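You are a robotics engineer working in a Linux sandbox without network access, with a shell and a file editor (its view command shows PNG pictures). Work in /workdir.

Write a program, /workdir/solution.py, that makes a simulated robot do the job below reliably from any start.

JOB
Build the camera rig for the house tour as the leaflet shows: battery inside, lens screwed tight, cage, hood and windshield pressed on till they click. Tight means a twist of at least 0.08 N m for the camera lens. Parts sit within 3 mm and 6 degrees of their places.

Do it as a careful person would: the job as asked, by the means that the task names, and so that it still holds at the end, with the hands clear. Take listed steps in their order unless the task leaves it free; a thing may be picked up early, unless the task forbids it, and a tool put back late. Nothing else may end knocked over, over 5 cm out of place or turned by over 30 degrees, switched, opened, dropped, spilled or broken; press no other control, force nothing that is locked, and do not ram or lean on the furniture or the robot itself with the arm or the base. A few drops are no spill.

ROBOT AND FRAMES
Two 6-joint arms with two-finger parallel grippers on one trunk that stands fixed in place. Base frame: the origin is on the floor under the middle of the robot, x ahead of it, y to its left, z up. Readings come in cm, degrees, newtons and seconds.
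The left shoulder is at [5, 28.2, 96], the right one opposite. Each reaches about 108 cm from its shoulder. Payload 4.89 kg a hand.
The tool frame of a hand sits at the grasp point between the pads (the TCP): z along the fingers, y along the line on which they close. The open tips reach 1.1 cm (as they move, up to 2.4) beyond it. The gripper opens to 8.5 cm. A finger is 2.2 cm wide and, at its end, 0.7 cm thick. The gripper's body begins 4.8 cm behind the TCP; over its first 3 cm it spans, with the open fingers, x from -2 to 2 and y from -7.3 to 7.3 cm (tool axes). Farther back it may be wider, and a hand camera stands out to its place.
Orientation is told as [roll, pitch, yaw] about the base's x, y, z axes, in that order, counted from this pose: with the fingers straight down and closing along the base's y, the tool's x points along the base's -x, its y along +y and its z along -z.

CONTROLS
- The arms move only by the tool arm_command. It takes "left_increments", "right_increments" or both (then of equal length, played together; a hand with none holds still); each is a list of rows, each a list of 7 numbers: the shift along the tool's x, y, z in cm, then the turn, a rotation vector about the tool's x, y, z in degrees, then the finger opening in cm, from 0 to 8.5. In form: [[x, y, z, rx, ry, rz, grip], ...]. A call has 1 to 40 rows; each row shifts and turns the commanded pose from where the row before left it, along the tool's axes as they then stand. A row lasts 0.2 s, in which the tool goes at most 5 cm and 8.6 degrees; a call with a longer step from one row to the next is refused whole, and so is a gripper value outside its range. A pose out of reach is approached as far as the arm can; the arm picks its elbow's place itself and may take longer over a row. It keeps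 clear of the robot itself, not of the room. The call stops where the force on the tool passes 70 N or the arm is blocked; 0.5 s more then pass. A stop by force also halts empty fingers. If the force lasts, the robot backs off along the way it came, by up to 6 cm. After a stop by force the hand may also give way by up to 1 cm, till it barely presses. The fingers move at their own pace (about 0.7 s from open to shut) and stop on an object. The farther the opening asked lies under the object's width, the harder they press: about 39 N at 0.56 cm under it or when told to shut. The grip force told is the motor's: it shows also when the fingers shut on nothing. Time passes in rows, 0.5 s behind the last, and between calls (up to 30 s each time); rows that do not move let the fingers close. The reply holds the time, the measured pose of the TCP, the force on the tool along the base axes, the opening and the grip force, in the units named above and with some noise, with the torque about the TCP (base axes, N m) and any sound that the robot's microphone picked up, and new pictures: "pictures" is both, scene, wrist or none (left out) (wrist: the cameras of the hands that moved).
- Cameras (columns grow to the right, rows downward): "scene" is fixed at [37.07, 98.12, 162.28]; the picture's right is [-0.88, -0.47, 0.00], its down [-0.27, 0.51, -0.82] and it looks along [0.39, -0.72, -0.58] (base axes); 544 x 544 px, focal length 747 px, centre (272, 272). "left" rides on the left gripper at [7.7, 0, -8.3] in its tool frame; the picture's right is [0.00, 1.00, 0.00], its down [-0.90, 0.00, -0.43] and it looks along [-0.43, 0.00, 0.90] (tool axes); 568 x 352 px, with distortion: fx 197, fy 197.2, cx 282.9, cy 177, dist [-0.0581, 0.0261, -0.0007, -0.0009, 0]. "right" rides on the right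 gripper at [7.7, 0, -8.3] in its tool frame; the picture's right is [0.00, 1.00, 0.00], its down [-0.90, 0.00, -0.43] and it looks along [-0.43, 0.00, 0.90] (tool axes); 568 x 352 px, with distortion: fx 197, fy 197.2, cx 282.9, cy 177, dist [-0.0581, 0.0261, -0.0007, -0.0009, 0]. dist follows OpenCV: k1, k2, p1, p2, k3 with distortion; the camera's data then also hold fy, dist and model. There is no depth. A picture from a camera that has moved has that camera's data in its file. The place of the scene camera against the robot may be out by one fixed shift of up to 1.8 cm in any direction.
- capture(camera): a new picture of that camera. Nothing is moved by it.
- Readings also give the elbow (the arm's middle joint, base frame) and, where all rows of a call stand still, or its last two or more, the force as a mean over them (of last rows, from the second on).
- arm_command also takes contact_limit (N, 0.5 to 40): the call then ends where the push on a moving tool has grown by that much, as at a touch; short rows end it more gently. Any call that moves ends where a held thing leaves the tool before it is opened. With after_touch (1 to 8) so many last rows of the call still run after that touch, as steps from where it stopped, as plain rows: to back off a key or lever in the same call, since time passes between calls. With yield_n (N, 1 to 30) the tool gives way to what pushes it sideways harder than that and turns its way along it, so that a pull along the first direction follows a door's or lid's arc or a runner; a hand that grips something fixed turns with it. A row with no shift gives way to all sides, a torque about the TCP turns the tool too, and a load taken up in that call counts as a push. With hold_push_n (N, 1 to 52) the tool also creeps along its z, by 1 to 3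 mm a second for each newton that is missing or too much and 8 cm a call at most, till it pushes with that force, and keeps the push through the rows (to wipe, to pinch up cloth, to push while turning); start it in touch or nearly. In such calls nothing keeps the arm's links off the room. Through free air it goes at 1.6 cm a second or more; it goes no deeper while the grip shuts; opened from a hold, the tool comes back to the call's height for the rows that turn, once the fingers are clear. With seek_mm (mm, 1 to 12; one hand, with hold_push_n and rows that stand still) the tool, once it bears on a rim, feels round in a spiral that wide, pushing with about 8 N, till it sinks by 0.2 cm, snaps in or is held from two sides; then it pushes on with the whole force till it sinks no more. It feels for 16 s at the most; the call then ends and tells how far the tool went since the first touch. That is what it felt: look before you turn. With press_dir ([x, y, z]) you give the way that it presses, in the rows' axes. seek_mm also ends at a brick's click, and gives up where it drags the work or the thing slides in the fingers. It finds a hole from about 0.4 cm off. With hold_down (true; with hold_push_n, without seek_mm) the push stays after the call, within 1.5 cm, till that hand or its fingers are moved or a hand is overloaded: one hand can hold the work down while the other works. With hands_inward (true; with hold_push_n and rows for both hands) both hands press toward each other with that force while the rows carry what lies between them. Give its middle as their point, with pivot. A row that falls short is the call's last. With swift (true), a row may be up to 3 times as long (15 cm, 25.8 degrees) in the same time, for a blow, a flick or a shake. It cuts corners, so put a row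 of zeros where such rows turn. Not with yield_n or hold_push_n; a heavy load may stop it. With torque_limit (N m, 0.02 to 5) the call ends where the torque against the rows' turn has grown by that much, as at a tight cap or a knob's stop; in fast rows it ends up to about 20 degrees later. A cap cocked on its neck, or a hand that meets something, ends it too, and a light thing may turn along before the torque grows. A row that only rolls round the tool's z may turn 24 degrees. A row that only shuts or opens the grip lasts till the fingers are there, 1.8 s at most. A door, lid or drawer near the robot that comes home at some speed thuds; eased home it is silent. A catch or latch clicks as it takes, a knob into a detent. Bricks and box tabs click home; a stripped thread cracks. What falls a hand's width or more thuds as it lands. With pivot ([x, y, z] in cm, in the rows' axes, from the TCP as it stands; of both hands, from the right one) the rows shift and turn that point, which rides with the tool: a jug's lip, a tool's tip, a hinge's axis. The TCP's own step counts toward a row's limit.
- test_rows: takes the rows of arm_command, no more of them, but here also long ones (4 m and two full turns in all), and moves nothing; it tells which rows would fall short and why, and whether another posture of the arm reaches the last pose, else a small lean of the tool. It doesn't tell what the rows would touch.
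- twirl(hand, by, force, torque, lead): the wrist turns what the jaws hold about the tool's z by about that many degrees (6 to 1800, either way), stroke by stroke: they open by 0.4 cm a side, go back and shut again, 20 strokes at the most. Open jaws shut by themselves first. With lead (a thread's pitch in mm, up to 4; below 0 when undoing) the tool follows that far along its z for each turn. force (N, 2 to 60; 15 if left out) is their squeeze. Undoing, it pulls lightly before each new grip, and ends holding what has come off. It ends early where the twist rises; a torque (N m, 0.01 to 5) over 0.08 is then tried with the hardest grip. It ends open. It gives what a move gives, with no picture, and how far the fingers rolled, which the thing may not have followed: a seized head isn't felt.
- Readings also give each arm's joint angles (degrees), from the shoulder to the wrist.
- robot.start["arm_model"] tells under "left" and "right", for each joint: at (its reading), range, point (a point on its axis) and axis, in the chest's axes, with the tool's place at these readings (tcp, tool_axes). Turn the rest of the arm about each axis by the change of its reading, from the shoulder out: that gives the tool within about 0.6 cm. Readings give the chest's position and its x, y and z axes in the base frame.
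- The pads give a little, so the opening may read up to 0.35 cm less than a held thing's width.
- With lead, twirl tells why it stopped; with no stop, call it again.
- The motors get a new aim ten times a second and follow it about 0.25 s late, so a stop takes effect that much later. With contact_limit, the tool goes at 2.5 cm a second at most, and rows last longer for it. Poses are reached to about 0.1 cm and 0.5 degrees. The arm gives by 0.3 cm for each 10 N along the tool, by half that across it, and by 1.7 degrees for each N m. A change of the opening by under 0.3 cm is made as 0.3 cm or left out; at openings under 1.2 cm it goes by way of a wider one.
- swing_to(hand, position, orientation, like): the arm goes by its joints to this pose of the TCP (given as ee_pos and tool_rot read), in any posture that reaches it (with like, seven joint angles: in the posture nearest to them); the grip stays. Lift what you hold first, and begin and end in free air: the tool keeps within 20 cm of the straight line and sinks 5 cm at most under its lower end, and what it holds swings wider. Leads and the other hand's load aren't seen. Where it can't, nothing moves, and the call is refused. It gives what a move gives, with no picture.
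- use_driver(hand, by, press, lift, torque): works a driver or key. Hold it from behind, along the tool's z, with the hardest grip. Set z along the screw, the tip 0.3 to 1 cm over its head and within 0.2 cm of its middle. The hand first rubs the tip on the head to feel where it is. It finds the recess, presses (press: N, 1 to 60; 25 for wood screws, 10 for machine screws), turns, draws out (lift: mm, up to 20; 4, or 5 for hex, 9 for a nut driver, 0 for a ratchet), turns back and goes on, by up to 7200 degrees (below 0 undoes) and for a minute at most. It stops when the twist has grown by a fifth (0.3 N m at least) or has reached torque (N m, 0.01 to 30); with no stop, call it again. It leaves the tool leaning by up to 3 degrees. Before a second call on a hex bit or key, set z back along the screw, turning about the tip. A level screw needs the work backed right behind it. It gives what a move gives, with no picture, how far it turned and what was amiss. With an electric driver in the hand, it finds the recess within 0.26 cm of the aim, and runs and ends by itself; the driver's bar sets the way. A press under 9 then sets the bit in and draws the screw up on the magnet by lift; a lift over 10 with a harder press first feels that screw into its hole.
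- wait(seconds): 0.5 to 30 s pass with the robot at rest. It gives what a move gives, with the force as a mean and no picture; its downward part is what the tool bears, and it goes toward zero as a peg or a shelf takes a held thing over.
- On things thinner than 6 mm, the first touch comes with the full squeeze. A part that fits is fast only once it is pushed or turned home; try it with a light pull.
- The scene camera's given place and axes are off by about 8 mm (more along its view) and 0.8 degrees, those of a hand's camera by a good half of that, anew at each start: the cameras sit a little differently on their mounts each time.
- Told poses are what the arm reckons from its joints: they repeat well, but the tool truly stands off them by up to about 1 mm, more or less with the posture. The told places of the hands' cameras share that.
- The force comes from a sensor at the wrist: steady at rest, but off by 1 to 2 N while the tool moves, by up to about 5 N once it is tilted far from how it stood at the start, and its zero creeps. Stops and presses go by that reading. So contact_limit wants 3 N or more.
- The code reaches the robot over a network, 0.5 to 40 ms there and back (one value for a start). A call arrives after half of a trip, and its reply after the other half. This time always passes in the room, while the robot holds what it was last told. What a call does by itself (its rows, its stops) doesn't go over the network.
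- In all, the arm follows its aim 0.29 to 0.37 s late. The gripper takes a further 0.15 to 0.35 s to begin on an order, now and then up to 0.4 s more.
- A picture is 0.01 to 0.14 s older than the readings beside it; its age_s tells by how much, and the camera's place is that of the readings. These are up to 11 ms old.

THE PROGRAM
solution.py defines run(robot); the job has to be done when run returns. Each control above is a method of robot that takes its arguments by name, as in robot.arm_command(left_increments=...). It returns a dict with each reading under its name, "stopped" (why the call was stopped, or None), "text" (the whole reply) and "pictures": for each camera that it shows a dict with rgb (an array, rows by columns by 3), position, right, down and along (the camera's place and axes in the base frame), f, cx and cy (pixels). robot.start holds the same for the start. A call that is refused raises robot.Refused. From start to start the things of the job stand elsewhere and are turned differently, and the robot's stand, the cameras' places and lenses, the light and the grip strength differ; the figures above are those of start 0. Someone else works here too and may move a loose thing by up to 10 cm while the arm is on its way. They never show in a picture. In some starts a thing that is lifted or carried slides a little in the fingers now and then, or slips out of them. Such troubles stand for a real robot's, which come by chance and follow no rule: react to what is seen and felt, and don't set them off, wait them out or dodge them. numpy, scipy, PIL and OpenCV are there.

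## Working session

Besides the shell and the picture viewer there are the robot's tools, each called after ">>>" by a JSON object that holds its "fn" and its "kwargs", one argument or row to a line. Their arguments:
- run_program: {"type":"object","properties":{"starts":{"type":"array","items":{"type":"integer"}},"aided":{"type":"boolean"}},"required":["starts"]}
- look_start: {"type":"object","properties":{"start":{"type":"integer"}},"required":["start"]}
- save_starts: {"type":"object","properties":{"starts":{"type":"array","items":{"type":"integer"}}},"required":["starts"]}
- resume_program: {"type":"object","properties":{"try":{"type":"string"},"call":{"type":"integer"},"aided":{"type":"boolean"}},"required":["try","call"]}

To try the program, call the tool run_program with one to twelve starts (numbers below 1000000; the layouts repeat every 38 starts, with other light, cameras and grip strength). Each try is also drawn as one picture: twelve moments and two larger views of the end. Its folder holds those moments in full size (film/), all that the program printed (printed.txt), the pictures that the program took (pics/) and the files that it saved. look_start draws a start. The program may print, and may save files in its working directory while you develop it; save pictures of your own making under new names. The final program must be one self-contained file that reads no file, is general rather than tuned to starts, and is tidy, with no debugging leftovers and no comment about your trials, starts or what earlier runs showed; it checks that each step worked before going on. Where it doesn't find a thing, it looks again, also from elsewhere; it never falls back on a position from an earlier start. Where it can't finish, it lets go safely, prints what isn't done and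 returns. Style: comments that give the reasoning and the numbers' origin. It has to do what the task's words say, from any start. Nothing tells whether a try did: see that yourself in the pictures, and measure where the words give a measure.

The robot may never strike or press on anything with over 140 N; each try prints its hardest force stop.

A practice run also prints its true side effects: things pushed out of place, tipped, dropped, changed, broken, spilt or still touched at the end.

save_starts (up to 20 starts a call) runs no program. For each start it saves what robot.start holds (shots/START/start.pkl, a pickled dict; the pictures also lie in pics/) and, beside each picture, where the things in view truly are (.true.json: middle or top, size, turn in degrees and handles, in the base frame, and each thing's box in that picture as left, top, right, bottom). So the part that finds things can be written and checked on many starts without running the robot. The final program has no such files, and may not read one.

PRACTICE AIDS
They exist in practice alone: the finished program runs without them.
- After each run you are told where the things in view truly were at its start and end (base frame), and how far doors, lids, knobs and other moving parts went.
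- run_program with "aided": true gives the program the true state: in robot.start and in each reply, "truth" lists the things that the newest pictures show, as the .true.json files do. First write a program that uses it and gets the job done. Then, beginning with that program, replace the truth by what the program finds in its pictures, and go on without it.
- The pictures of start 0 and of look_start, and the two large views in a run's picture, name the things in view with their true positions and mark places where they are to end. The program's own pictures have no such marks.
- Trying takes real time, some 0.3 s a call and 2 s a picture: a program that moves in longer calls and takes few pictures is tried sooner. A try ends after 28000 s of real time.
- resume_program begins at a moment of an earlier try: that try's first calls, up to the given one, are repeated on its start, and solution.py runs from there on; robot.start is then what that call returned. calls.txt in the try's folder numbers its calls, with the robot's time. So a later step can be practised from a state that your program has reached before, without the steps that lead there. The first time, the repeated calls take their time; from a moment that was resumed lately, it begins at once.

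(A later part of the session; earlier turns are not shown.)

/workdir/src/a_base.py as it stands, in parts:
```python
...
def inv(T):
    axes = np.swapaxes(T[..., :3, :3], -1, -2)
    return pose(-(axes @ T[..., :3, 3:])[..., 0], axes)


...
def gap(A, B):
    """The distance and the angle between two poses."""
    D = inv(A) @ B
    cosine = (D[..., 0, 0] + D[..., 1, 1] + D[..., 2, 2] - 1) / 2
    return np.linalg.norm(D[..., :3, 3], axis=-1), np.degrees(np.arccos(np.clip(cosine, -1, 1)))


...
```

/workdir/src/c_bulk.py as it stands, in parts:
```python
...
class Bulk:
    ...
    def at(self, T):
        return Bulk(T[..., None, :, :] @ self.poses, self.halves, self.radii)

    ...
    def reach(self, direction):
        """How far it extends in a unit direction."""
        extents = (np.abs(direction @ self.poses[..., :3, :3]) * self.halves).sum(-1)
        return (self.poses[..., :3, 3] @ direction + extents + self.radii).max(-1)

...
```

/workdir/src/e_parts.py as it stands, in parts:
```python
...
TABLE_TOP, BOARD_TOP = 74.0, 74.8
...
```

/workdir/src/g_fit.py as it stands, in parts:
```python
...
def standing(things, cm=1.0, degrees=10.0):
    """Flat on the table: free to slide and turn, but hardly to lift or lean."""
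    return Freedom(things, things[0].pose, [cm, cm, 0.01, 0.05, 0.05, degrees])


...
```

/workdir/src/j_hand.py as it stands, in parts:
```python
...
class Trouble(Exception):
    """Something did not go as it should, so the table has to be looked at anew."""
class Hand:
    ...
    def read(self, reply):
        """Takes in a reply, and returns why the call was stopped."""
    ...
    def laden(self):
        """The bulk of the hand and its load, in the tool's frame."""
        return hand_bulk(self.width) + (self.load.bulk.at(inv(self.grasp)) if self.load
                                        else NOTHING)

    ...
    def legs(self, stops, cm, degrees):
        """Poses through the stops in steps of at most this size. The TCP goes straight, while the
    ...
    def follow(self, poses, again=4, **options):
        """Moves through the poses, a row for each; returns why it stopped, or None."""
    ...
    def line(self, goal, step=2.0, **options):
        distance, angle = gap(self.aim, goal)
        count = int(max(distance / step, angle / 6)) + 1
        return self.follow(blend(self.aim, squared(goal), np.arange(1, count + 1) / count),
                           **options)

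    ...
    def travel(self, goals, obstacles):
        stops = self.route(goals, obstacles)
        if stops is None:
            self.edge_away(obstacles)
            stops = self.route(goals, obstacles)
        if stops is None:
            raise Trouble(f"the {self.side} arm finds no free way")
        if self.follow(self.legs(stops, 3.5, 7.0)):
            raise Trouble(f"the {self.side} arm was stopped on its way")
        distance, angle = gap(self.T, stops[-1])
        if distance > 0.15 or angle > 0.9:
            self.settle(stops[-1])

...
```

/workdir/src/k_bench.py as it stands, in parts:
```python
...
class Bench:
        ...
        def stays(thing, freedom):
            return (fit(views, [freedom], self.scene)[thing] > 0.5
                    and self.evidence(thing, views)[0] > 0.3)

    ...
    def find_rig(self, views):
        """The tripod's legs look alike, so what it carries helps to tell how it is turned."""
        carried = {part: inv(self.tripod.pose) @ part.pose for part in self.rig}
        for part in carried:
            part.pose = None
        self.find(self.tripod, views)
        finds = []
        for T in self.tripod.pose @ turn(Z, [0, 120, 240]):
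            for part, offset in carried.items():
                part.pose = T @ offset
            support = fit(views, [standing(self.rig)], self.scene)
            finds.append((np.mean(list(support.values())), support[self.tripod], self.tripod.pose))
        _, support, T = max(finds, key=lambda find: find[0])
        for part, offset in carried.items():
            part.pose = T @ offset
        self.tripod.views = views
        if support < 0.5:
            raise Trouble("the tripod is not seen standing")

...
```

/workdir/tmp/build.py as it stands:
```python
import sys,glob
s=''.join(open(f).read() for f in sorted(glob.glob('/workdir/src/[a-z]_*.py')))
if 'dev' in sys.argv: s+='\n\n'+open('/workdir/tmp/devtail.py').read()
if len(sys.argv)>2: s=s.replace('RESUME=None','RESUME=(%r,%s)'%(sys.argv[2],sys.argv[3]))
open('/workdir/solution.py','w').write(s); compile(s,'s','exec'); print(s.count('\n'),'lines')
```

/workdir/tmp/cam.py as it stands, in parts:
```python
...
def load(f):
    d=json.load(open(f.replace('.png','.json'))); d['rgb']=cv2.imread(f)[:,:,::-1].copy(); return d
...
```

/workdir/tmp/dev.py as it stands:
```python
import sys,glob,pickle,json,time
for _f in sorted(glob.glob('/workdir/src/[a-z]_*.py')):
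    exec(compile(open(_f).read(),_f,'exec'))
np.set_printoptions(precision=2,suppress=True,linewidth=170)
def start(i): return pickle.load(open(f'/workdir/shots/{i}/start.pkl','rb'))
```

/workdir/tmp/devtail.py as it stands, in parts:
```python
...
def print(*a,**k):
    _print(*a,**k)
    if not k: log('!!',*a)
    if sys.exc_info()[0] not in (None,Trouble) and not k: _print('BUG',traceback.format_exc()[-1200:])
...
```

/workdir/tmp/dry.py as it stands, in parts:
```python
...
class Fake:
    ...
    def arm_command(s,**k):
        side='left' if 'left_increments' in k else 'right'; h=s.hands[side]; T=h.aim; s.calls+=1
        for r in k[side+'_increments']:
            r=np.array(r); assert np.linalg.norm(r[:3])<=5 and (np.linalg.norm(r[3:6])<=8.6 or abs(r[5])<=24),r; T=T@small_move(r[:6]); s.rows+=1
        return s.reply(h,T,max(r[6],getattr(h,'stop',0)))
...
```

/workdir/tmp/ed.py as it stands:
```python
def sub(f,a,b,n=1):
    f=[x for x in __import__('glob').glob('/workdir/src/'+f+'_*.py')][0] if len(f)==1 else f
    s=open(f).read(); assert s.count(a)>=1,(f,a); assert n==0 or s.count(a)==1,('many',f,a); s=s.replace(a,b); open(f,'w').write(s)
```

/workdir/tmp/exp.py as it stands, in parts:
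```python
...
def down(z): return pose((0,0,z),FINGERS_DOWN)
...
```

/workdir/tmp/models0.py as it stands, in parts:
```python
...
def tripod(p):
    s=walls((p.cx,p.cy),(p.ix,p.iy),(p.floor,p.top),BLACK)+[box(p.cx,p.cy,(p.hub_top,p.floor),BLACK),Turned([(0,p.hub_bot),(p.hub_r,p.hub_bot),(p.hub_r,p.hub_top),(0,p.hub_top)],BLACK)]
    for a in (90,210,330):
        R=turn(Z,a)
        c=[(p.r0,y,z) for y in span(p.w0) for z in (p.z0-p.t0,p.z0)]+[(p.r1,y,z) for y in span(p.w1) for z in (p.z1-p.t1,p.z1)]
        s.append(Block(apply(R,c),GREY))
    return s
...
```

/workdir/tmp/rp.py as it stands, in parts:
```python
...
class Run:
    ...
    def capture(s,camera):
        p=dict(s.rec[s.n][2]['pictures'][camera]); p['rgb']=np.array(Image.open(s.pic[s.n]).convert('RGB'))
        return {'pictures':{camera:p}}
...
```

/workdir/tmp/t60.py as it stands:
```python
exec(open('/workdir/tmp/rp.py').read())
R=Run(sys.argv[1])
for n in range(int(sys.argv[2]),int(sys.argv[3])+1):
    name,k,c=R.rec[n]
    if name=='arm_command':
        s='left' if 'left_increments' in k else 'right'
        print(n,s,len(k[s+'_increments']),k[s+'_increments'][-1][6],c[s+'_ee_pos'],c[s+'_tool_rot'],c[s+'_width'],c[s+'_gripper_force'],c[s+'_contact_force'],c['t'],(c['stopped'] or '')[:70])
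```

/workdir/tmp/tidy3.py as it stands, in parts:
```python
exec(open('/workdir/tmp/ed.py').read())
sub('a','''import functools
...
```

View /workdir/runs/055_start9/film.png

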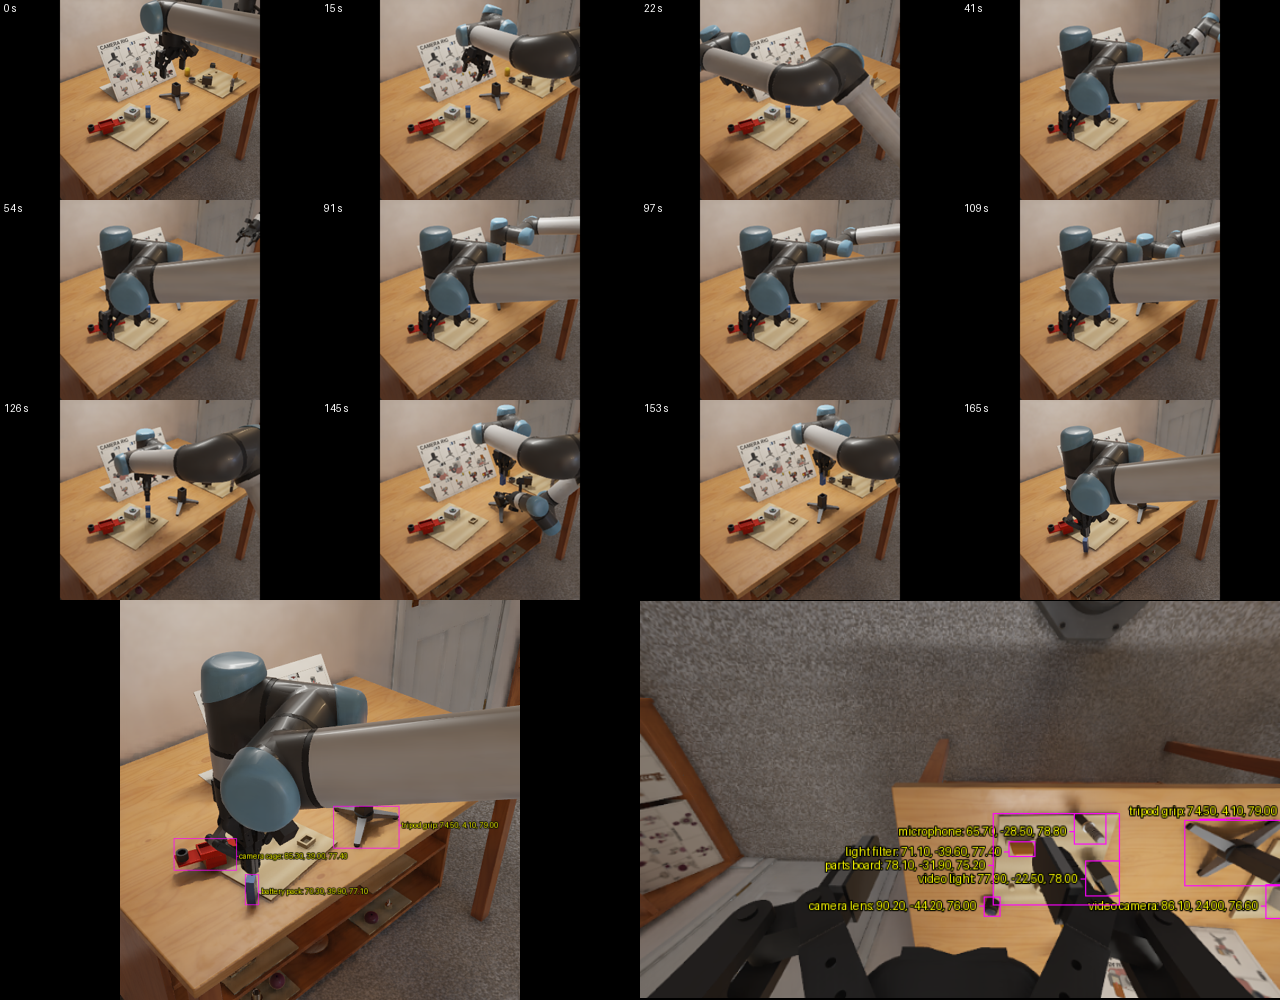

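```bash
cd /workdir; cat tmp/rp.py; sed -n 44,62p runs/055_start9/calls.txt | cut -c1-150
cat > solution.py <<'EOF'
def run(robot):
    robot.capture(camera="left")
    robot.capture(camera="scene")
EOF
```

```text
exec(open('/workdir/tmp/dev.py').read())
from PIL import Image
def loadall(f):
    out=[]; f=open(f,'rb')
    while True:
        try: out.append(pickle.load(f))
        except EOFError: return out
def v6(D): return np.r_[D[:3,3],turn_vector(D)]
class Run:
    def __init__(s,pat):
        s.dir=sorted(glob.glob('/workdir/runs/'+pat))[-1]
        s.rec=loadall(s.dir+'/rec.pkl'); s.start=s.rec[0]; s.Refused=KeyError
        try: s.states=loadall(s.dir+'/states.pkl')
        except FileNotFoundError: s.states=[]
        s.job=Job(s); s.pic=dict(zip([i for i,r in enumerate(s.rec) if i and r[0]=='capture'][::-1],sorted(glob.glob(s.dir+'/pics/*.png'),key=lambda f:int(f.split('/')[-1].split('_')[0]))[::-1])); s.pic=dict(sorted(s.pic.items()))
    def restore(s,n,tag=None):
        st=[x for x in s.states if x[0]<=n and (tag is None or x[1]==tag)][-1][2]; s.set(st); return s.job
    def set(s,st):
        J=s.job; named={t.name:t for t in [J.table,J.leaflet,*J.boards,*J.parts]}
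        for k,t in named.items():
            t.pose,t.on,t.fast=st.get(k,(None,0,0))
        for h in J.hands:
            v=st[h.side]; h.eye.error,h.eye.gain,l,h.grasp,h.opening=v[:5]; h.load=named[l] if l else None
            if len(v)>5: h.T,h.q,h.width=v[5:]
    def readings(s,n):
        k=n
        while k>0 and 'left_ee_pos' not in s.rec[k][2]: k-=1
        for h in s.job.hands:
            l=h.load; h.load=None; h.read(s.rec[k][2]); h.load=l
    def capture(s,camera):
        p=dict(s.rec[s.n][2]['pictures'][camera]); p['rgb']=np.array(Image.open(s.pic[s.n]).convert('RGB'))
        return {'pictures':{camera:p}}
    def view(s,n):
        s.n=n; side=s.rec[n][1]['camera']; s.readings(n)
        return s.job.look(s.job.hands[side=='right'])
def overlay(view,things,scene,zoom=2,centre=None,size=None,col=((0,255,0),(255,0,255),(0,255,255),(255,255,0))):
    im=cv2.resize(view.rgb,None,fx=zoom,fy=zoom,interpolation=cv2.INTER_CUBIC)
    for i,t in enumerate(things):
        e=Edges(view,t.shape,t.pose,view.robot_bulk,[x for x in scene if x is not t])
        for p in (view.project(apply(t.pose,e.points))+.5)*zoom-.5: cv2.circle(im,(int(round(p[0])),int(round(p[1]))),0 if zoom<3 else 1,col[i%4],-1)
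    if centre is not None:
        c=(view.project(centre)*zoom).astype(int); im=np.pad(im,((size,size),(size,size),(0,0))); c=np.clip(c,0,np.array(im.shape[1::-1])-2*size)+size
        im=im[c[1]-size//2:c[1]+size//2,c[0]-size//2:c[0]+size//2]
    return im
def save(ims,n=None,f='/workdir/tmp/a.png'):
    n=n or len(ims); ims=list(ims)+[0*ims[0]]*(-len(ims)%n)
    Image.fromarray(np.vstack([np.hstack(ims[i:i+n]) for i in range(0,len(ims),n)])).save(f)
def caps(R,a,b): return [n for n in R.pic if a<=n<=b]
def shot(R,n,names,zoom=3,size=380,fitit=None):
    J=R.restore(n); v=R.view(n); P={p.name:p for p in J.parts}
    for h in J.hands:
        if h.load: h.load.pose=h.T@inv(h.grasp)
    ts=[P[k] for k in names]
    return overlay(v,ts,J.scene,zoom,ts[0].middle,size)
def path(R,n):
    name,k,c=R.rec[n]
    if name!='arm_command': return None,None,None
    side='left' if 'left_increments' in k else 'right'; R.readings(n-1); h=R.job.hands[side=='right']; T=h.T; out=[T]
    for r in k[side+'_increments']:
        for _ in range(4): T=T@small_move(np.array(r[:6])/4); out.append(T)
    return h,np.array(out),h.width
44 109.3 s arm_command
45 112.8 s arm_command
46 112.8 s capture
47 119.3 s arm_command
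48 121.0 s arm_command
49 124.7 s arm_command
50 124.7 s capture
51 125.8 s arm_command
52 128.5 s arm_command
53 129.8 s arm_command
54 131.3 s arm_command
55 133.1 s arm_command
56 137.1 s arm_command
57 138.5 s arm_command
58 144.9 s arm_command
59 145.9 s arm_command
60 146.8 s arm_command
61 153.1 s arm_command
62 154.2 s arm_command
```

>>> {"fn": "resume_program", "kwargs": {
  "try": "055_start9",
  "call": 56,
  "aided": true
}}

```text
start 9: the program ran to its end; ended at 137 s after 2 calls; force stops 0; side effects: rig battery is still touched; picture: runs/056_start9/film.png
truly, at the start (base frame, cm): tripod grip middle [81.3, -3.5, 79.0], turned 175.0 degrees; battery pack middle [80.1, 19.1, 77.9], turned 49.0 degrees; video camera middle [86.1, 24.0, 76.6], turned 106.0 degrees; video light middle [77.9, -22.5, 78.0], turned 33.0 degrees; light filter middle [71.1, -39.6, 77.4], turned -89.0 degrees; microphone middle [65.7, -28.5, 78.8], turned 114.0 degrees; camera cage middle [85.3, 39.0, 77.4], turned -107.0 degrees; camera lens middle [90.2, -44.2, 76.0], turned 178.0 degrees; lens hood middle [87.4, -21.0, 75.8], turned 7.0 degrees; foam windshield middle [94.7, -25.3, 76.9], turned 172.0 degrees; parts board middle [78.1, -31.9, 75.2], turned -89.0 degrees; parts board middle [81.5, 27.8, 75.0], turned -80.0 degrees
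truly, at the end (base frame, cm): tripod grip middle [78.3, 0.0, 79.0], turned -90.0 degrees; battery pack middle [76.0, 0.1, 89.8], turned 90.0 degrees; video camera middle [86.1, 24.0, 76.6], turned 106.0 degrees; video light middle [77.9, -22.5, 78.0], turned 33.0 degrees; light filter middle [71.1, -39.6, 77.4], turned -89.0 degrees; microphone middle [65.7, -28.5, 78.8], turned 114.0 degrees; camera cage middle [85.3, 39.0, 77.4], turned -107.0 degrees; camera lens middle [90.2, -44.2, 76.0], turned 178.0 degrees; lens hood middle [87.4, -21.0, 75.8], turned 7.0 degrees; foam windshield middle [94.7, -25.3, 76.9], turned 172.0 degrees; parts board middle [81.5, 27.8, 75.0], turned -80.0 degrees; leaflet middle [109.2, 0.3, 87.3], turned -93.0 degrees; parts board middle [78.1, -31.9, 75.2], turned -89.0 degrees
```

```bash
cd /workdir; python - <<'EOF'
import pickle
f=open('runs/055_start9/rec.pkl','rb'); rec=[]
while True:
    try: rec.append(pickle.load(f))
    except EOFError: break
rows=rec[58][1]['right_increments']
open('solution.py','w').write('''ROWS=%r
def run(robot):
    for a,b in ((0,10),(10,15),(15,18),(18,20),(20,22),(22,23),(23,24)):
        r=robot.arm_command(right_increments=ROWS[a:b],pictures="scene")
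        r2=robot.capture(camera="left")
        t=[x for x in r["truth"]+r2["truth"] if "tripod" in str(x)]
        print(b,r["t"],r["right_ee_pos"],r["right_contact_force"],r["stopped"],str(t[:1])[:130])
'''%rows)
EOF
```

```text
(no output)
```

>>> {"fn": "resume_program", "kwargs": {
  "try": "055_start9",
  "call": 57,
  "aided": true
}}

```text
start 9: the program ran to its end; ended at 148 s after 14 calls; force stops 0; side effects: rig battery is still touched; picture: runs/057_start9/film.png
truly, at the start (base frame, cm): tripod grip middle [81.3, -3.5, 79.0], turned 175.0 degrees; battery pack middle [80.1, 19.1, 77.9], turned 49.0 degrees; video camera middle [86.1, 24.0, 76.6], turned 106.0 degrees; video light middle [77.9, -22.5, 78.0], turned 33.0 degrees; light filter middle [71.1, -39.6, 77.4], turned -89.0 degrees; microphone middle [65.7, -28.5, 78.8], turned 114.0 degrees; camera cage middle [85.3, 39.0, 77.4], turned -107.0 degrees; camera lens middle [90.2, -44.2, 76.0], turned 178.0 degrees; lens hood middle [87.4, -21.0, 75.8], turned 7.0 degrees; foam windshield middle [94.7, -25.3, 76.9], turned 172.0 degrees; parts board middle [78.1, -31.9, 75.2], turned -89.0 degrees; parts board middle [81.5, 27.8, 75.0], turned -80.0 degrees
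truly, at the end (base frame, cm): tripod grip middle [73.9, 3.0, 79.0], turned -84.0 degrees; battery pack middle [76.0, 0.1, 89.8], turned 90.0 degrees; video camera middle [86.1, 24.0, 76.6], turned 106.0 degrees; video light middle [77.9, -22.5, 78.0], turned 33.0 degrees; light filter middle [71.1, -39.6, 77.4], turned -89.0 degrees; microphone middle [65.7, -28.5, 78.8], turned 114.0 degrees; camera cage middle [85.3, 39.0, 77.4], turned -107.0 degrees; camera lens middle [90.2, -44.2, 76.0], turned 178.0 degrees; lens hood middle [87.4, -21.0, 75.8], turned 7.0 degrees; foam windshield middle [94.7, -25.3, 76.9], turned 172.0 degrees; parts board middle [81.5, 27.8, 75.0], turned -80.0 degrees; parts board middle [78.1, -31.9, 75.2], turned -89.0 degrees; leaflet middle [109.2, 0.3, 87.3], turned -93.0 degrees
10 141.4 [59.18, -30.63, 95.51] [0.2, 1.6, 2.1] None [{'name': 'tripod grip', 'centre': [78.3, 0.0, 79.0], 'size': [16.6, 14.6, 10.0], 'yaw': -90.0, 'tilt': 0, 'foot_top_z': [74.0, 84
15 143.1 [62.77, -19.97, 91.24] [0.2, 2.5, 2.6] None [{'name': 'tripod grip', 'centre': [78.3, 0.0, 79.0], 'size': [16.6, 14.6, 10.0], 'yaw': -90.0, 'tilt': 0, 'foot_top_z': [74.0, 84
18 144.4 [64.87, -13.57, 88.66] [-0.1, 3.9, 3.1] None [{'name': 'tripod grip', 'centre': [78.3, 0.0, 79.0], 'size': [16.6, 14.6, 10.0], 'yaw': -90.0, 'tilt': 0, 'foot_top_z': [74.0, 84
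20 145.5 [66.28, -9.32, 87.05] [-0.2, 3.6, 3.6] None [{'name': 'tripod grip', 'centre': [78.3, 0.0, 79.0], 'size': [16.6, 14.6, 10.0], 'yaw': -90.0, 'tilt': 0, 'foot_top_z': [74.0, 84
22 146.6 [67.71, -5.0, 85.31] [0.0, 3.6, 3.6] None [{'name': 'tripod grip', 'centre': [73.9, 3.0, 79.0], 'size': [16.6, 14.6, 10.0], 'yaw': -84.0, 'tilt': 0, 'foot_top_z': [74.0, 84
23 147.5 [68.4, -2.92, 84.49] [-0.3, 3.9, 3.3] None [{'name': 'tripod grip', 'centre': [73.9, 3.0, 79.0], 'size': [16.6, 14.6, 10.0], 'yaw': -84.0, 'tilt': 0, 'foot_top_z': [74.0, 84
24 148.4 [69.12, -0.75, 83.63] [-0.3, 3.9, 3.1] None [{'name': 'tripod grip', 'centre': [73.9, 3.0, 79.0], 'size': [16.6, 14.6, 10.0], 'yaw': -84.0, 'tilt': 0, 'foot_top_z': [74.0, 84
```

```bash
cd /workdir; cat > tmp/tidy4.py <<'EOF'
exec(open('/workdir/tmp/ed.py').read())
sub('j','''        if self.follow(self.legs(stops, 3.5, 7.0)):
            raise Trouble(f"the {self.side} arm was stopped on its way")
''','''        # Anything may have been moved by 10 cm since it was seen, and the tallest loose thing is
        # 10 cm high. So where the way ends lower than that, the hand feels its way.
        poses = self.legs(stops, 3.5, 7.0)
        low = -self.laden.at(poses).reach(-Z) < TABLE_TOP + 11
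        last = gap(poses, stops[-1])[0] < 10
        quick, felt = np.split(poses, [np.r_[low & last, True].argmax()])
        if self.follow(quick):
            raise Trouble(f"the {self.side} arm was stopped on its way")
        free = self.aim
        if self.follow(felt, contact_limit=10):
            self.line(free, contact_limit=10)
            raise Trouble(f"the {self.side} hand has met something on its way")
''')
EOF
python tmp/tidy4.py; awk 'length>100 {print FILENAME": "FNR": "$0}' src/*.py
python tmp/build.py dev
```

```text
2681 lines
```

>>> {"fn": "run_program", "kwargs": {
  "starts": [9,139,140,141,142,143]
}}

```text
start 9: the program ran to its end; ended at 799 s after 430 calls; force stops 0; side effects: none; picture: runs/058_start9/film.png
truly, at the start (base frame, cm): tripod grip middle [81.3, -3.5, 79.0], turned 175.0 degrees; battery pack middle [80.1, 19.1, 77.9], turned 49.0 degrees; video camera middle [86.1, 24.0, 76.6], turned 106.0 degrees; video light middle [77.9, -22.5, 78.0], turned 33.0 degrees; light filter middle [71.1, -39.6, 77.4], turned -89.0 degrees; microphone middle [65.7, -28.5, 78.8], turned 114.0 degrees; camera cage middle [85.3, 39.0, 77.4], turned -107.0 degrees; camera lens middle [90.2, -44.2, 76.0], turned 178.0 degrees; lens hood middle [87.4, -21.0, 75.8], turned 7.0 degrees; foam windshield middle [94.7, -25.3, 76.9], turned 172.0 degrees; parts board middle [78.1, -31.9, 75.2], turned -89.0 degrees; parts board middle [81.5, 27.8, 75.0], turned -80.0 degrees
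truly, at the end (base frame, cm): tripod grip middle [79.2, 0.3, 79.0], turned -121.0 degrees; battery pack middle [80.1, 19.1, 77.9], turned 49.0 degrees; video camera middle [86.1, 24.0, 76.6], turned 106.0 degrees; video light middle [77.9, -22.5, 78.0], turned 33.0 degrees; light filter middle [71.1, -39.6, 77.4], turned -89.0 degrees; microphone middle [65.7, -28.5, 78.8], turned 114.0 degrees; camera cage middle [85.3, 39.0, 77.4], turned -107.0 degrees; camera lens middle [90.2, -44.2, 76.0], turned 178.0 degrees; parts board middle [78.1, -31.9, 75.2], turned -89.0 degrees
bject has no attribute 'copy'

Looking again, since 'NoneType' object has no attribute 'copy'.
BUG Traceback (most recent call last):
  File "solution.py", line 2568, in run
    job.take_stock()
    ~~~~~~~~~~~~~~^^
  File "solution.py", line 1853, in take_stock
    moved = self.tripod not in self.loads and not stays(self.tripod, standing(self.rig))
                                                                     ~~~~~~~~^^^^^^^^^^
  File "solution.py", line 881, in standing
    return Freedom(things, things[0].pose, [cm, cm, 0.01, 0.05, 0.05, degrees])
  File "solution.py", line 860, in __init__
    self.things, self.pivot, self.sigma = things, pivot.copy(), np.array(sigma, float)
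                                                  ^^^^^^^^^^
AttributeError: 'NoneType' object has no attribute 'copy'

Looking again, since 'NoneType' object has no attribute 'copy'.
BUG Traceback (most recent call last):
  File "solution.py", line 2568, in run
    job.take_stock()
    ~~~~~~~~~~~~~~^^
  File "solution.py", line 1853, in take_stock
    moved = self.tripod not in self.loads and not stays(self.tripod, standing(self.rig))
                                                                     ~~~~~~~~^^^^^^^^^^
  File "solution.py", line 881, in standing
    return Freedom(things, things[0].pose, [cm, cm, 0.01, 0.05, 0.05, degrees])
  File "solution.py", line 860, in __init__
    self.things, self.pivot, self.sigma = things, pivot.copy(), np.array(sigma, float)
                                                  ^^^^^^^^^^
AttributeError: 'NoneType' object has no attribute 'copy'

Giving up, since 'NoneType' object has no attribute 'copy'.
BUG Traceback (most recent call last):
  File "solution.py", line 2568, in run
    job.take_stock()
    ~~~~~~~~~~~~~~^^
  File "solution.py", line 1853, in take_stock
    moved = self.tripod not in self.loads and not stays(self.tripod, standing(self.rig))
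                                                                     ~~~~~~~~^^^^^^^^^^
  File "solution.py", line 881, in standing
    return Freedom(things, things[0].pose, [cm, cm, 0.01, 0.05, 0.05, degrees])
  File "solution.py", line 860, in __init__
    self.things, self.pivot, self.sigma = things, pivot.copy(), np.array(sigma, float)
                                                  ^^^^^^^^^^
AttributeError: 'NoneType' object has no attribute 'copy'

Not done: tripod, battery, cage, camera, lens, hood, light, filter, microphone, windshield
calls 430 620s cpu 91s 422 MB

start 139: the program ran to its end; ended at 1309 s after 537 calls; force stops 0; side effects: none; picture: runs/058_start139/film.png
truly, at the start (base frame, cm): tripod grip middle [77.3, 4.6, 79.0], turned -173.0 degrees; battery pack middle [93.2, 36.7, 77.9], turned -103.0 degrees; video camera middle [75.1, 39.7, 76.6], turned 59.0 degrees; video light middle [67.4, -37.9, 77.2], turned -43.0 degrees; light filter middle [73.9, -33.0, 77.4], turned -90.0 degrees; microphone middle [73.2, -12.4, 78.0], turned 69.0 degrees; camera cage middle [82.9, 25.5, 77.4], turned -144.0 degrees; camera lens middle [65.7, -28.7, 75.5], turned -66.0 degrees; lens hood middle [81.7, -12.3, 75.5], turned -80.0 degrees; foam windshield middle [69.1, -19.3, 77.6], turned -102.0 degrees; parts board middle [81.2, 32.1, 75.0], turned -89.0 degrees; parts board middle [81.0, -25.5, 75.2], turned -90.0 degrees
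truly, at the end (base frame, cm): tripod grip middle [78.7, 0.2, 79.0], turned -89.0 degrees; video camera middle [76.4, 0.2, 89.0], turned -89.0 degrees; video light middle [76.5, -6.8, 89.4], turned -89.0 degrees; light filter middle [75.5, -6.7, 91.4], turned 91.0 degrees; microphone middle [76.5, 6.8, 90.3], turned 110.0 degrees; camera cage middle [76.6, 0.1, 85.4], turned -89.0 degrees; camera lens middle [73.5, 0.1, 89.6], turned 91.0 degrees; lens hood middle [71.6, 0.1, 89.6], turned -89.0 degrees; foam windshield middle [76.5, 6.8, 93.3], turned -45.0 degrees
Looking again, since the battery and the tripod are not seen clearly.
Looking again, since the filter seems no longer to be where it was.
Looking again, since the windshield has slipped out of the left hand.
Done.
calls 537 1123s cpu 218s 564 MB

start 140: the program ran to its end; ended at 947 s after 393 calls; force stops 0; side effects: none; picture: runs/058_start140/film.png
truly, at the start (base frame, cm): tripod grip middle [87.3, 5.6, 79.0], turned -35.0 degrees; battery pack middle [77.8, 33.8, 77.9], turned -30.0 degrees; video camera middle [92.3, 49.9, 76.4], turned -164.0 degrees; video light middle [86.7, -17.9, 78.0], turned -170.0 degrees; light filter middle [78.4, -27.2, 77.4], turned -100.0 degrees; microphone middle [104.5, -17.3, 78.0], turned -180.0 degrees; camera cage middle [91.0, 25.0, 77.4], turned 152.0 degrees; camera lens middle [79.7, -18.0, 76.3], turned 117.0 degrees; lens hood middle [75.4, -10.7, 75.6], turned -75.0 degrees; foam windshield middle [96.7, -26.1, 77.6], turned -4.0 degrees
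truly, at the end (base frame, cm): tripod grip middle [84.6, 5.1, 79.0], turned -90.0 degrees; video camera middle [82.3, 5.1, 89.0], turned -90.0 degrees; video light middle [82.2, -1.8, 89.4], turned -89.0 degrees; light filter middle [81.2, -1.8, 91.4], turned -89.0 degrees; microphone middle [82.5, 11.8, 90.3], turned -129.0 degrees; camera cage middle [82.5, 5.1, 85.4], turned -90.0 degrees; camera lens middle [79.4, 5.1, 89.6], turned -90.0 degrees; lens hood middle [77.5, 5.1, 89.6], turned -90.0 degrees; foam windshield middle [82.5, 11.8, 93.3], turned 46.0 degrees
Looking again, since the windshield does not sit as it should.
Done.
calls 393 875s cpu 175s 527 MB

start 141: the program ran to its end; ended at 811 s after 447 calls; force stops 0; side effects: none; picture: runs/058_start141/film.png
truly, at the start (base frame, cm): tripod grip middle [76.9, 4.7, 79.0], turned 74.0 degrees; battery pack middle [66.2, 32.7, 77.1], turned 69.0 degrees; video camera middle [96.8, 28.9, 76.3], turned 180.0 degrees; video light middle [63.9, -18.6, 75.4], turned 99.0 degrees; light filter middle [75.3, -35.2, 77.4], turned -89.0 degrees; microphone middle [91.8, -30.1, 78.8], turned -22.0 degrees; camera cage middle [90.6, 43.6, 77.4], turned 6.0 degrees; camera lens middle [81.8, -20.4, 76.3], turned -147.0 degrees; lens hood middle [66.5, -28.2, 75.0], turned 13.0 degrees; foam windshield middle [94.4, -22.1, 77.6], turned 122.0 degrees; parts board middle [81.8, 34.0, 75.0], turned -88.0 degrees; parts board middle [82.3, -27.6, 75.2], turned -89.0 degrees
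truly, at the end (base frame, cm): tripod grip middle [77.2, 3.4, 79.0], turned -16.0 degrees; battery pack middle [66.2, 32.7, 77.1], turned 69.0 degrees; video camera middle [96.8, 28.9, 76.3], turned 180.0 degrees; video light middle [63.9, -18.6, 75.4], turned 99.0 degrees; light filter middle [75.3, -35.2, 77.4], turned -89.0 degrees; microphone middle [91.8, -30.1, 78.8], turned -22.0 degrees; camera cage middle [90.6, 43.6, 77.4], turned 6.0 degrees; camera lens middle [81.8, -20.4, 76.3], turned -147.0 degrees; lens hood middle [66.5, -28.2, 75.0], turned 13.0 degrees; foam windshield middle [94.4, -22.1, 77.6], turned 122.0 degrees
bject has no attribute 'copy'

Looking again, since 'NoneType' object has no attribute 'copy'.
BUG Traceback (most recent call last):
  File "solution.py", line 2568, in run
    job.take_stock()
    ~~~~~~~~~~~~~~^^
  File "solution.py", line 1853, in take_stock
    moved = self.tripod not in self.loads and not stays(self.tripod, standing(self.rig))
                                                                     ~~~~~~~~^^^^^^^^^^
  File "solution.py", line 881, in standing
    return Freedom(things, things[0].pose, [cm, cm, 0.01, 0.05, 0.05, degrees])
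  File "solution.py", line 860, in __init__
    self.things, self.pivot, self.sigma = things, pivot.copy(), np.array(sigma, float)
                                                  ^^^^^^^^^^
AttributeError: 'NoneType' object has no attribute 'copy'

Looking again, since 'NoneType' object has no attribute 'copy'.
BUG Traceback (most recent call last):
  File "solution.py", line 2568, in run
    job.take_stock()
    ~~~~~~~~~~~~~~^^
  File "solution.py", line 1853, in take_stock
    moved = self.tripod not in self.loads and not stays(self.tripod, standing(self.rig))
                                                                     ~~~~~~~~^^^^^^^^^^
  File "solution.py", line 881, in standing
    return Freedom(things, things[0].pose, [cm, cm, 0.01, 0.05, 0.05, degrees])
  File "solution.py", line 860, in __init__
    self.things, self.pivot, self.sigma = things, pivot.copy(), np.array(sigma, float)
                                                  ^^^^^^^^^^
AttributeError: 'NoneType' object has no attribute 'copy'

Giving up, since 'NoneType' object has no attribute 'copy'.
BUG Traceback (most recent call last):
  File "solution.py", line 2568, in run
    job.take_stock()
    ~~~~~~~~~~~~~~^^
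  File "solution.py", line 1853, in take_stock
    moved = self.tripod not in self.loads and not stays(self.tripod, standing(self.rig))
                                                                     ~~~~~~~~^^^^^^^^^^
  File "solution.py", line 881, in standing
    return Freedom(things, things[0].pose, [cm, cm, 0.01, 0.05, 0.05, degrees])
  File "solution.py", line 860, in __init__
    self.things, self.pivot, self.sigma = things, pivot.copy(), np.array(sigma, float)
                                                  ^^^^^^^^^^
AttributeError: 'NoneType' object has no attribute 'copy'

Not done: tripod, battery, cage, camera, lens, hood, light, filter, microphone, windshield
calls 447 625s cpu 94s 424 MB

start 142: the program ran to its end; ended at 1025 s after 396 calls; force stops 0; side effects: none; picture: runs/058_start142/film.png
truly, at the start (base frame, cm): tripod grip middle [74.6, -0.2, 79.0], turned 133.0 degrees; battery pack middle [73.2, 36.1, 77.9], turned -89.0 degrees; video camera middle [66.8, 36.4, 76.3], turned 118.0 degrees; video light middle [98.1, -20.8, 75.4], turned -43.0 degrees; light filter middle [70.9, -37.3, 77.4], turned -96.0 degrees; microphone middle [88.3, -37.6, 78.8], turned 165.0 degrees; camera cage middle [88.0, 24.9, 77.4], turned -60.0 degrees; camera lens middle [68.8, -19.2, 76.3], turned -69.0 degrees; lens hood middle [65.8, -42.1, 75.5], turned -52.0 degrees; foam windshield middle [96.3, -26.5, 75.7], turned 90.0 degrees; parts board middle [78.8, -30.6, 75.2], turned -96.0 degrees; parts board middle [82.4, 27.5, 75.0], turned -87.0 degrees
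truly, at the end (base frame, cm): tripod grip middle [78.8, 0.1, 79.0], turned -90.0 degrees; video camera middle [76.5, 0.2, 89.0], turned -90.0 degrees; video light middle [76.4, -6.8, 89.4], turned -89.0 degrees; light filter middle [75.5, -6.7, 91.4], turned -89.0 degrees; microphone middle [76.7, 6.8, 90.3], turned -30.0 degrees; camera cage middle [76.7, 0.1, 85.4], turned -90.0 degrees; camera lens middle [73.6, 0.2, 89.6], turned -90.0 degrees; lens hood middle [71.7, 0.2, 89.6], turned 90.0 degrees; foam windshield middle [76.7, 6.8, 93.3], turned -177.0 degrees
Done.
calls 396 954s cpu 215s 467 MB

start 143: the program ran to its end; ended at 869 s after 347 calls; force stops 0; side effects: none; picture: runs/058_start143/film.png
truly, at the start (base frame, cm): tripod grip middle [80.1, 14.8, 79.0], turned -96.0 degrees; battery pack middle [95.6, 31.0, 77.1], turned -102.0 degrees; video camera middle [69.8, 47.8, 76.6], turned 16.0 degrees; video light middle [66.6, -20.8, 78.0], turned -114.0 degrees; light filter middle [73.7, -26.6, 77.4], turned -71.0 degrees; microphone middle [87.4, -24.9, 78.8], turned 41.0 degrees; camera cage middle [84.1, 48.9, 77.4], turned 78.0 degrees; camera lens middle [67.8, -28.4, 76.1], turned -167.0 degrees; lens hood middle [87.4, -3.3, 75.5], turned -5.0 degrees; foam windshield middle [70.0, -8.6, 77.6], turned -15.0 degrees; parts board middle [78.0, -17.2, 75.2], turned -71.0 degrees; parts board middle [78.7, 43.7, 75.0], turned -99.0 degrees
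truly, at the end (base frame, cm): tripod grip middle [78.8, 10.3, 79.0], turned -90.0 degrees; video camera middle [76.5, 10.3, 89.0], turned -90.0 degrees; video light middle [76.5, 3.4, 89.4], turned -91.0 degrees; light filter middle [75.5, 3.4, 91.4], turned -91.0 degrees; microphone middle [76.6, 17.0, 90.3], turned 75.0 degrees; camera cage middle [76.7, 10.3, 85.4], turned -90.0 degrees; camera lens middle [73.6, 10.3, 89.6], turned 90.0 degrees; lens hood middle [71.7, 10.3, 89.6], turned 90.0 degrees; foam windshield middle [76.6, 17.0, 93.3], turned 8.0 degrees; parts board middle [78.7, 43.7, 75.0], turned -99.0 degrees
Done.
calls 347 823s cpu 150s 423 MB
```

```bash
cd /workdir; for s in 9 141; do sed -n 15,32p runs/058_start$s/log.txt | cut -c1-260; done; python tmp/t60.py 058_start9 32 48 | cut -c1-200;  python tmp/t60.py 058_start141 32 48 | cut -c1-200; grep -l "tripod has slipped" runs/*/printed.txt; grep -h "met something" runs/058*/log.txt
```

```text
30 plan tripod right w3.0 lean 0 final 142s
33  confirm [ 0.03  0.02 -0.01  0.01 -0.01 -0.06] 0.79
37  closed tripod 3.0
38 plan tripod right held final 165s
39    > arm_command r {'contact_limit': 10} [0.1, -0.1, -0.7] ['stopped in row 18 (right hand): the held thing left the tool; the commanded pose is now the measured one']
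40 !! Looking again, since the tripod has slipped out of the right hand.
75 !! Looking again, since 'NoneType' object has no attribute 'copy'.
111 !! Looking again, since 'NoneType' object has no attribute 'copy'.
145 !! Looking again, since 'NoneType' object has no attribute 'copy'.
175 !! Looking again, since 'NoneType' object has no attribute 'copy'.
206 !! Looking again, since 'NoneType' object has no attribute 'copy'.
238 !! Looking again, since 'NoneType' object has no attribute 'copy'.
272 !! Looking again, since 'NoneType' object has no attribute 'copy'.
302 !! Looking again, since 'NoneType' object has no attribute 'copy'.
334 !! Looking again, since 'NoneType' object has no attribute 'copy'.
367 !! Looking again, since 'NoneType' object has no attribute 'copy'.
397 !! Looking again, since 'NoneType' object has no attribute 'copy'.
429 !! Giving up, since 'NoneType' object has no attribute 'copy'.
30 plan tripod left w3.0 lean 0 final 144s
37  confirm [ 0.02 -0.01 -0.    0.    0.    0.  ] 0.84
41  closed tripod 3.0
42 plan tripod left held final 169s
43    > arm_command l {'contact_limit': 10} [0.0, 0.3, 0.1] ['stopped in row 19 (left hand): the held thing left the tool; the commanded pose is now the measured one']
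44 !! Looking again, since the tripod has slipped out of the left hand.
76 !! Looking again, since 'NoneType' object has no attribute 'copy'.
108 !! Looking again, since 'NoneType' object has no attribute 'copy'.
143 !! Looking again, since 'NoneType' object has no attribute 'copy'.
180 !! Looking again, since 'NoneType' object has no attribute 'copy'.
213 !! Looking again, since 'NoneType' object has no attribute 'copy'.
245 !! Looking again, since 'NoneType' object has no attribute 'copy'.
277 !! Looking again, since 'NoneType' object has no attribute 'copy'.
308 !! Looking again, since 'NoneType' object has no attribute 'copy'.
342 !! Looking again, since 'NoneType' object has no attribute 'copy'.
377 !! Looking again, since 'NoneType' object has no attribute 'copy'.
412 !! Looking again, since 'NoneType' object has no attribute 'copy'.
446 !! Giving up, since 'NoneType' object has no attribute 'copy'.
32 right 17 4.359999999999999 [81.53, -1.55, 88.51] [0.0, 0.2, -5.4] 4.33 0.1 [-0.1, -0.1, -0.7] 86.5 
34 right 1 4.359999999999999 [81.55, -1.55, 87.06] [0.1, 0.2, -5.4] 4.33 0.0 [0.0, 0.0, -0.2] 87.9 
35 right 10 4.359999999999999 [81.46, -1.63, 82.16] [0.1, 0.2, -5.4] 4.33 0.0 [0.1, -0.1, -0.3] 90.6 
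36 right 3 4.359999999999999 [81.51, -1.6, 81.57] [0.1, 0.2, -5.4] 4.33 0.1 [0.1, 0.0, -0.6] 91.8 
37 right 1 0.0 [81.49, -1.6, 81.6] [0.1, 0.2, -5.4] 3.0 39.3 [-0.6, 0.0, -0.4] 93.1 
38 right 5 0.0 [81.52, -1.59, 84.51] [0.1, 0.2, -5.4] 3.0 40.3 [0.2, -0.1, -4.4] 95.0 
39 right 21 0.0 [76.31, -0.02, 88.62] [0.2, 0.1, 89.5] 0.0 31.7 [0.1, -0.1, -0.7] 100.4 stopped in row 18 (right hand): the held thing left the tool; the comm
40 right 6 0.0 [76.31, -0.02, 93.61] [0.3, 0.1, 89.5] 0.0 32.6 [-0.1, -0.2, -0.4] 103.1 
41 right 18 0.0 [52.06, -52.06, 103.95] [0.2, 0.1, 0.2] 0.0 32.4 [0.2, 0.1, -0.4] 107.4 
42 left 7 8.5 [69.25, 44.06, 97.68] [-11.8, -24.4, -3.9] 8.51 0.1 [-0.6, -0.3, -0.7] 109.5 
43 left 1 8.5 [69.23, 44.11, 97.69] [-11.9, -24.5, -3.8] 8.51 0.0 [-0.5, -0.7, -1.2] 110.4 
44 left 1 8.5 [69.36, 44.11, 97.77] [-11.9, -24.4, -3.8] 8.51 0.2 [-1.0, -0.8, -1.1] 111.2 
46 left 10 8.5 [64.87, 16.04, 98.78] [6.6, -30.2, 2.3] 8.51 0.1 [-0.2, -1.6, -0.8] 114.0 
48 left 17 8.5 [72.25, 20.61, 93.38] [-29.2, 45.1, 68.3] 8.51 0.1 [-1.7, -0.1, -3.1] 118.1 
32 right 1 8.5 [52.09, -52.14, 103.92] [0.2, 0.1, -0.1] 8.53 0.1 [0.2, 0.0, 0.6] 85.5 
33 right 1 8.5 [52.0, -52.0, 104.04] [0.2, 0.1, -0.1] 8.53 0.1 [0.2, -0.4, -0.4] 86.3 
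34 left 1 4.359999999999999 [52.08, 52.02, 103.98] [-0.1, 0.2, 0.2] 4.4 0.0 [0.0, 0.0, 0.0] 87.8 
35 left 18 4.359999999999999 [78.93, 4.2, 88.4] [0.0, 0.1, 73.8] 4.4 0.1 [-0.3, 0.3, 0.1] 92.0 
36 left 1 4.359999999999999 [78.94, 4.22, 88.44] [-0.1, 0.1, 73.8] 4.4 0.2 [-0.4, 0.1, 0.0] 92.9 
38 left 1 4.359999999999999 [79.0, 4.19, 86.97] [-0.1, 0.1, 73.8] 4.4 0.2 [0.3, 0.0, 0.2] 94.2 
39 left 10 4.359999999999999 [78.99, 4.21, 82.02] [-0.1, 0.1, 73.8] 4.4 0.0 [0.1, -0.5, 0.4] 96.8 
40 left 3 4.359999999999999 [79.02, 4.19, 81.44] [-0.1, 0.1, 73.8] 4.4 0.1 [0.1, -0.2, 0.5] 98.1 
41 left 1 0.0 [79.0, 4.19, 81.44] [0.0, 0.1, 73.8] 3.0 41.0 [-0.3, 0.9, 0.7] 100.1 
42 left 5 0.0 [78.99, 4.2, 84.49] [-0.1, 0.1, 73.8] 3.0 40.9 [-0.2, -0.6, -4.0] 102.0 
43 left 31 0.0 [77.16, 1.43, 88.43] [-0.2, 0.0, -34.1] 0.0 32.7 [0.0, 0.3, 0.1] 107.6 stopped in row 19 (left hand): the held thing left the tool; the comma
44 left 5 0.0 [77.14, 1.41, 93.4] [-0.2, 0.0, -34.0] 0.0 33.1 [0.4, -0.1, -0.4] 110.3 
45 left 1 8.5 [77.13, 1.41, 93.39] [-0.2, 0.0, -34.0] 8.53 0.0 [0.1, 0.1, -0.2] 112.1 
46 left 14 8.5 [69.26, 44.12, 97.85] [-11.9, -24.9, -3.4] 8.53 0.1 [-0.2, 0.4, -0.6] 115.6 
48 left 10 8.5 [64.85, 16.09, 98.81] [6.5, -30.5, 2.2] 8.53 0.1 [0.0, 1.5, -0.9] 118.3 
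runs/058_start141/printed.txt
runs/058_start9/printed.txt
```

```bash
cd /workdir; cat runs/*/printed.txt | grep -o "the [a-z]* has slipped" | sort | uniq -c; cat > tmp/tidy5.py <<'EOF'
exec(open('/workdir/tmp/ed.py').read())
sub('j','''        # Anything may have been moved by 10 cm since it was seen, and the tallest loose thing is
        # 10 cm high. So where the way ends lower than that, the hand feels its way.
        poses = self.legs(stops, 3.5, 7.0)
        low = -self.laden.at(poses).reach(-Z) < TABLE_TOP + 11
        last = gap(poses, stops[-1])[0] < 10
        quick, felt = np.split(poses, [np.r_[low & last, True].argmax()])
''','''        # A loose thing, up to 10 cm high, may have been moved by 10 cm since it was seen. It would
        # give way sideways but not downward, so the hand feels its last way down.
        poses = self.legs(stops, 3.5, 7.0)
        heights = -self.laden.at(np.r_[stops[:1], poses]).reach(-Z) - TABLE_TOP
        risky = (heights[1:] < 11) & (np.diff(heights) < -0.2) & (gap(poses, stops[-1])[0] < 10)
        quick, felt = np.split(poses, [np.r_[risky, True].argmax()])
''')
sub('k','''        moved = self.tripod not in self.loads and not stays(self.tripod, standing(self.rig))
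''','''        moved = self.tripod not in self.loads and (
            self.tripod.pose is None or not stays(self.tripod, standing(self.rig)))
''')
sub('k','''        carried = {part: inv(self.tripod.pose) @ part.pose for part in self.rig}
''','''        carried = {part: np.eye(4) if part is self.tripod else inv(self.tripod.pose) @ part.pose
                   for part in self.rig}
''')
EOF
python tmp/tidy5.py; awk 'length>100 {print FILENAME": "FNR": "$0}' src/*.py
python tmp/build.py dev 058_start141 44; grep -n "^RESUME" solution.py; grep -n "pose is None\|pose is not None\|pose = None" src/*.py | wc -l
```

```text
     13 the battery has slipped
      9 the cage has slipped
      7 the camera has slipped
     11 the filter has slipped
      2 the hood has slipped
      1 the lens has slipped
      1 the light has slipped
      3 the microphone has slipped
      2 the tripod has slipped
     14 the windshield has slipped
2683 lines
2594:RESUME=('058_start141',44)
18
```

>>> {"fn": "resume_program", "kwargs": {
  "try": "058_start141",
  "call": 44
}}

```text
start 141: the program ran to its end; ended at 1434 s after 566 calls; force stops 0; side effects: none; picture: runs/059_start141/film.png
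truly, at the start (base frame, cm): tripod grip middle [76.9, 4.7, 79.0], turned 74.0 degrees; battery pack middle [66.2, 32.7, 77.1], turned 69.0 degrees; video camera middle [96.8, 28.9, 76.3], turned 180.0 degrees; video light middle [63.9, -18.6, 75.4], turned 99.0 degrees; light filter middle [75.3, -35.2, 77.4], turned -89.0 degrees; microphone middle [91.8, -30.1, 78.8], turned -22.0 degrees; camera cage middle [90.6, 43.6, 77.4], turned 6.0 degrees; camera lens middle [81.8, -20.4, 76.3], turned -147.0 degrees; lens hood middle [66.5, -28.2, 75.0], turned 13.0 degrees; foam windshield middle [94.4, -22.1, 77.6], turned 122.0 degrees; parts board middle [81.8, 34.0, 75.0], turned -88.0 degrees; parts board middle [82.3, -27.6, 75.2], turned -89.0 degrees
truly, at the end (base frame, cm): tripod grip middle [78.9, 0.1, 79.0], turned -90.0 degrees; video camera middle [76.6, 0.1, 89.0], turned -90.0 degrees; video light middle [76.6, -6.8, 89.4], turned -90.0 degrees; light filter middle [75.6, -6.8, 91.4], turned -90.0 degrees; microphone middle [76.9, 6.8, 90.3], turned -27.0 degrees; camera cage middle [76.8, 0.1, 85.4], turned -90.0 degrees; camera lens middle [73.8, 0.1, 89.6], turned -90.0 degrees; lens hood middle [71.9, 0.1, 89.6], turned 90.0 degrees; foam windshield middle [76.9, 6.8, 93.3], turned -121.0 degrees
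Looking again, since the windshield has slipped out of the right hand.
Looking again, since the windshield seems no longer to be where it was.
Looking again, since the fingers did not close on the windshield as they should.
Done.
calls 566 1154s cpu 223s 503 MB
```

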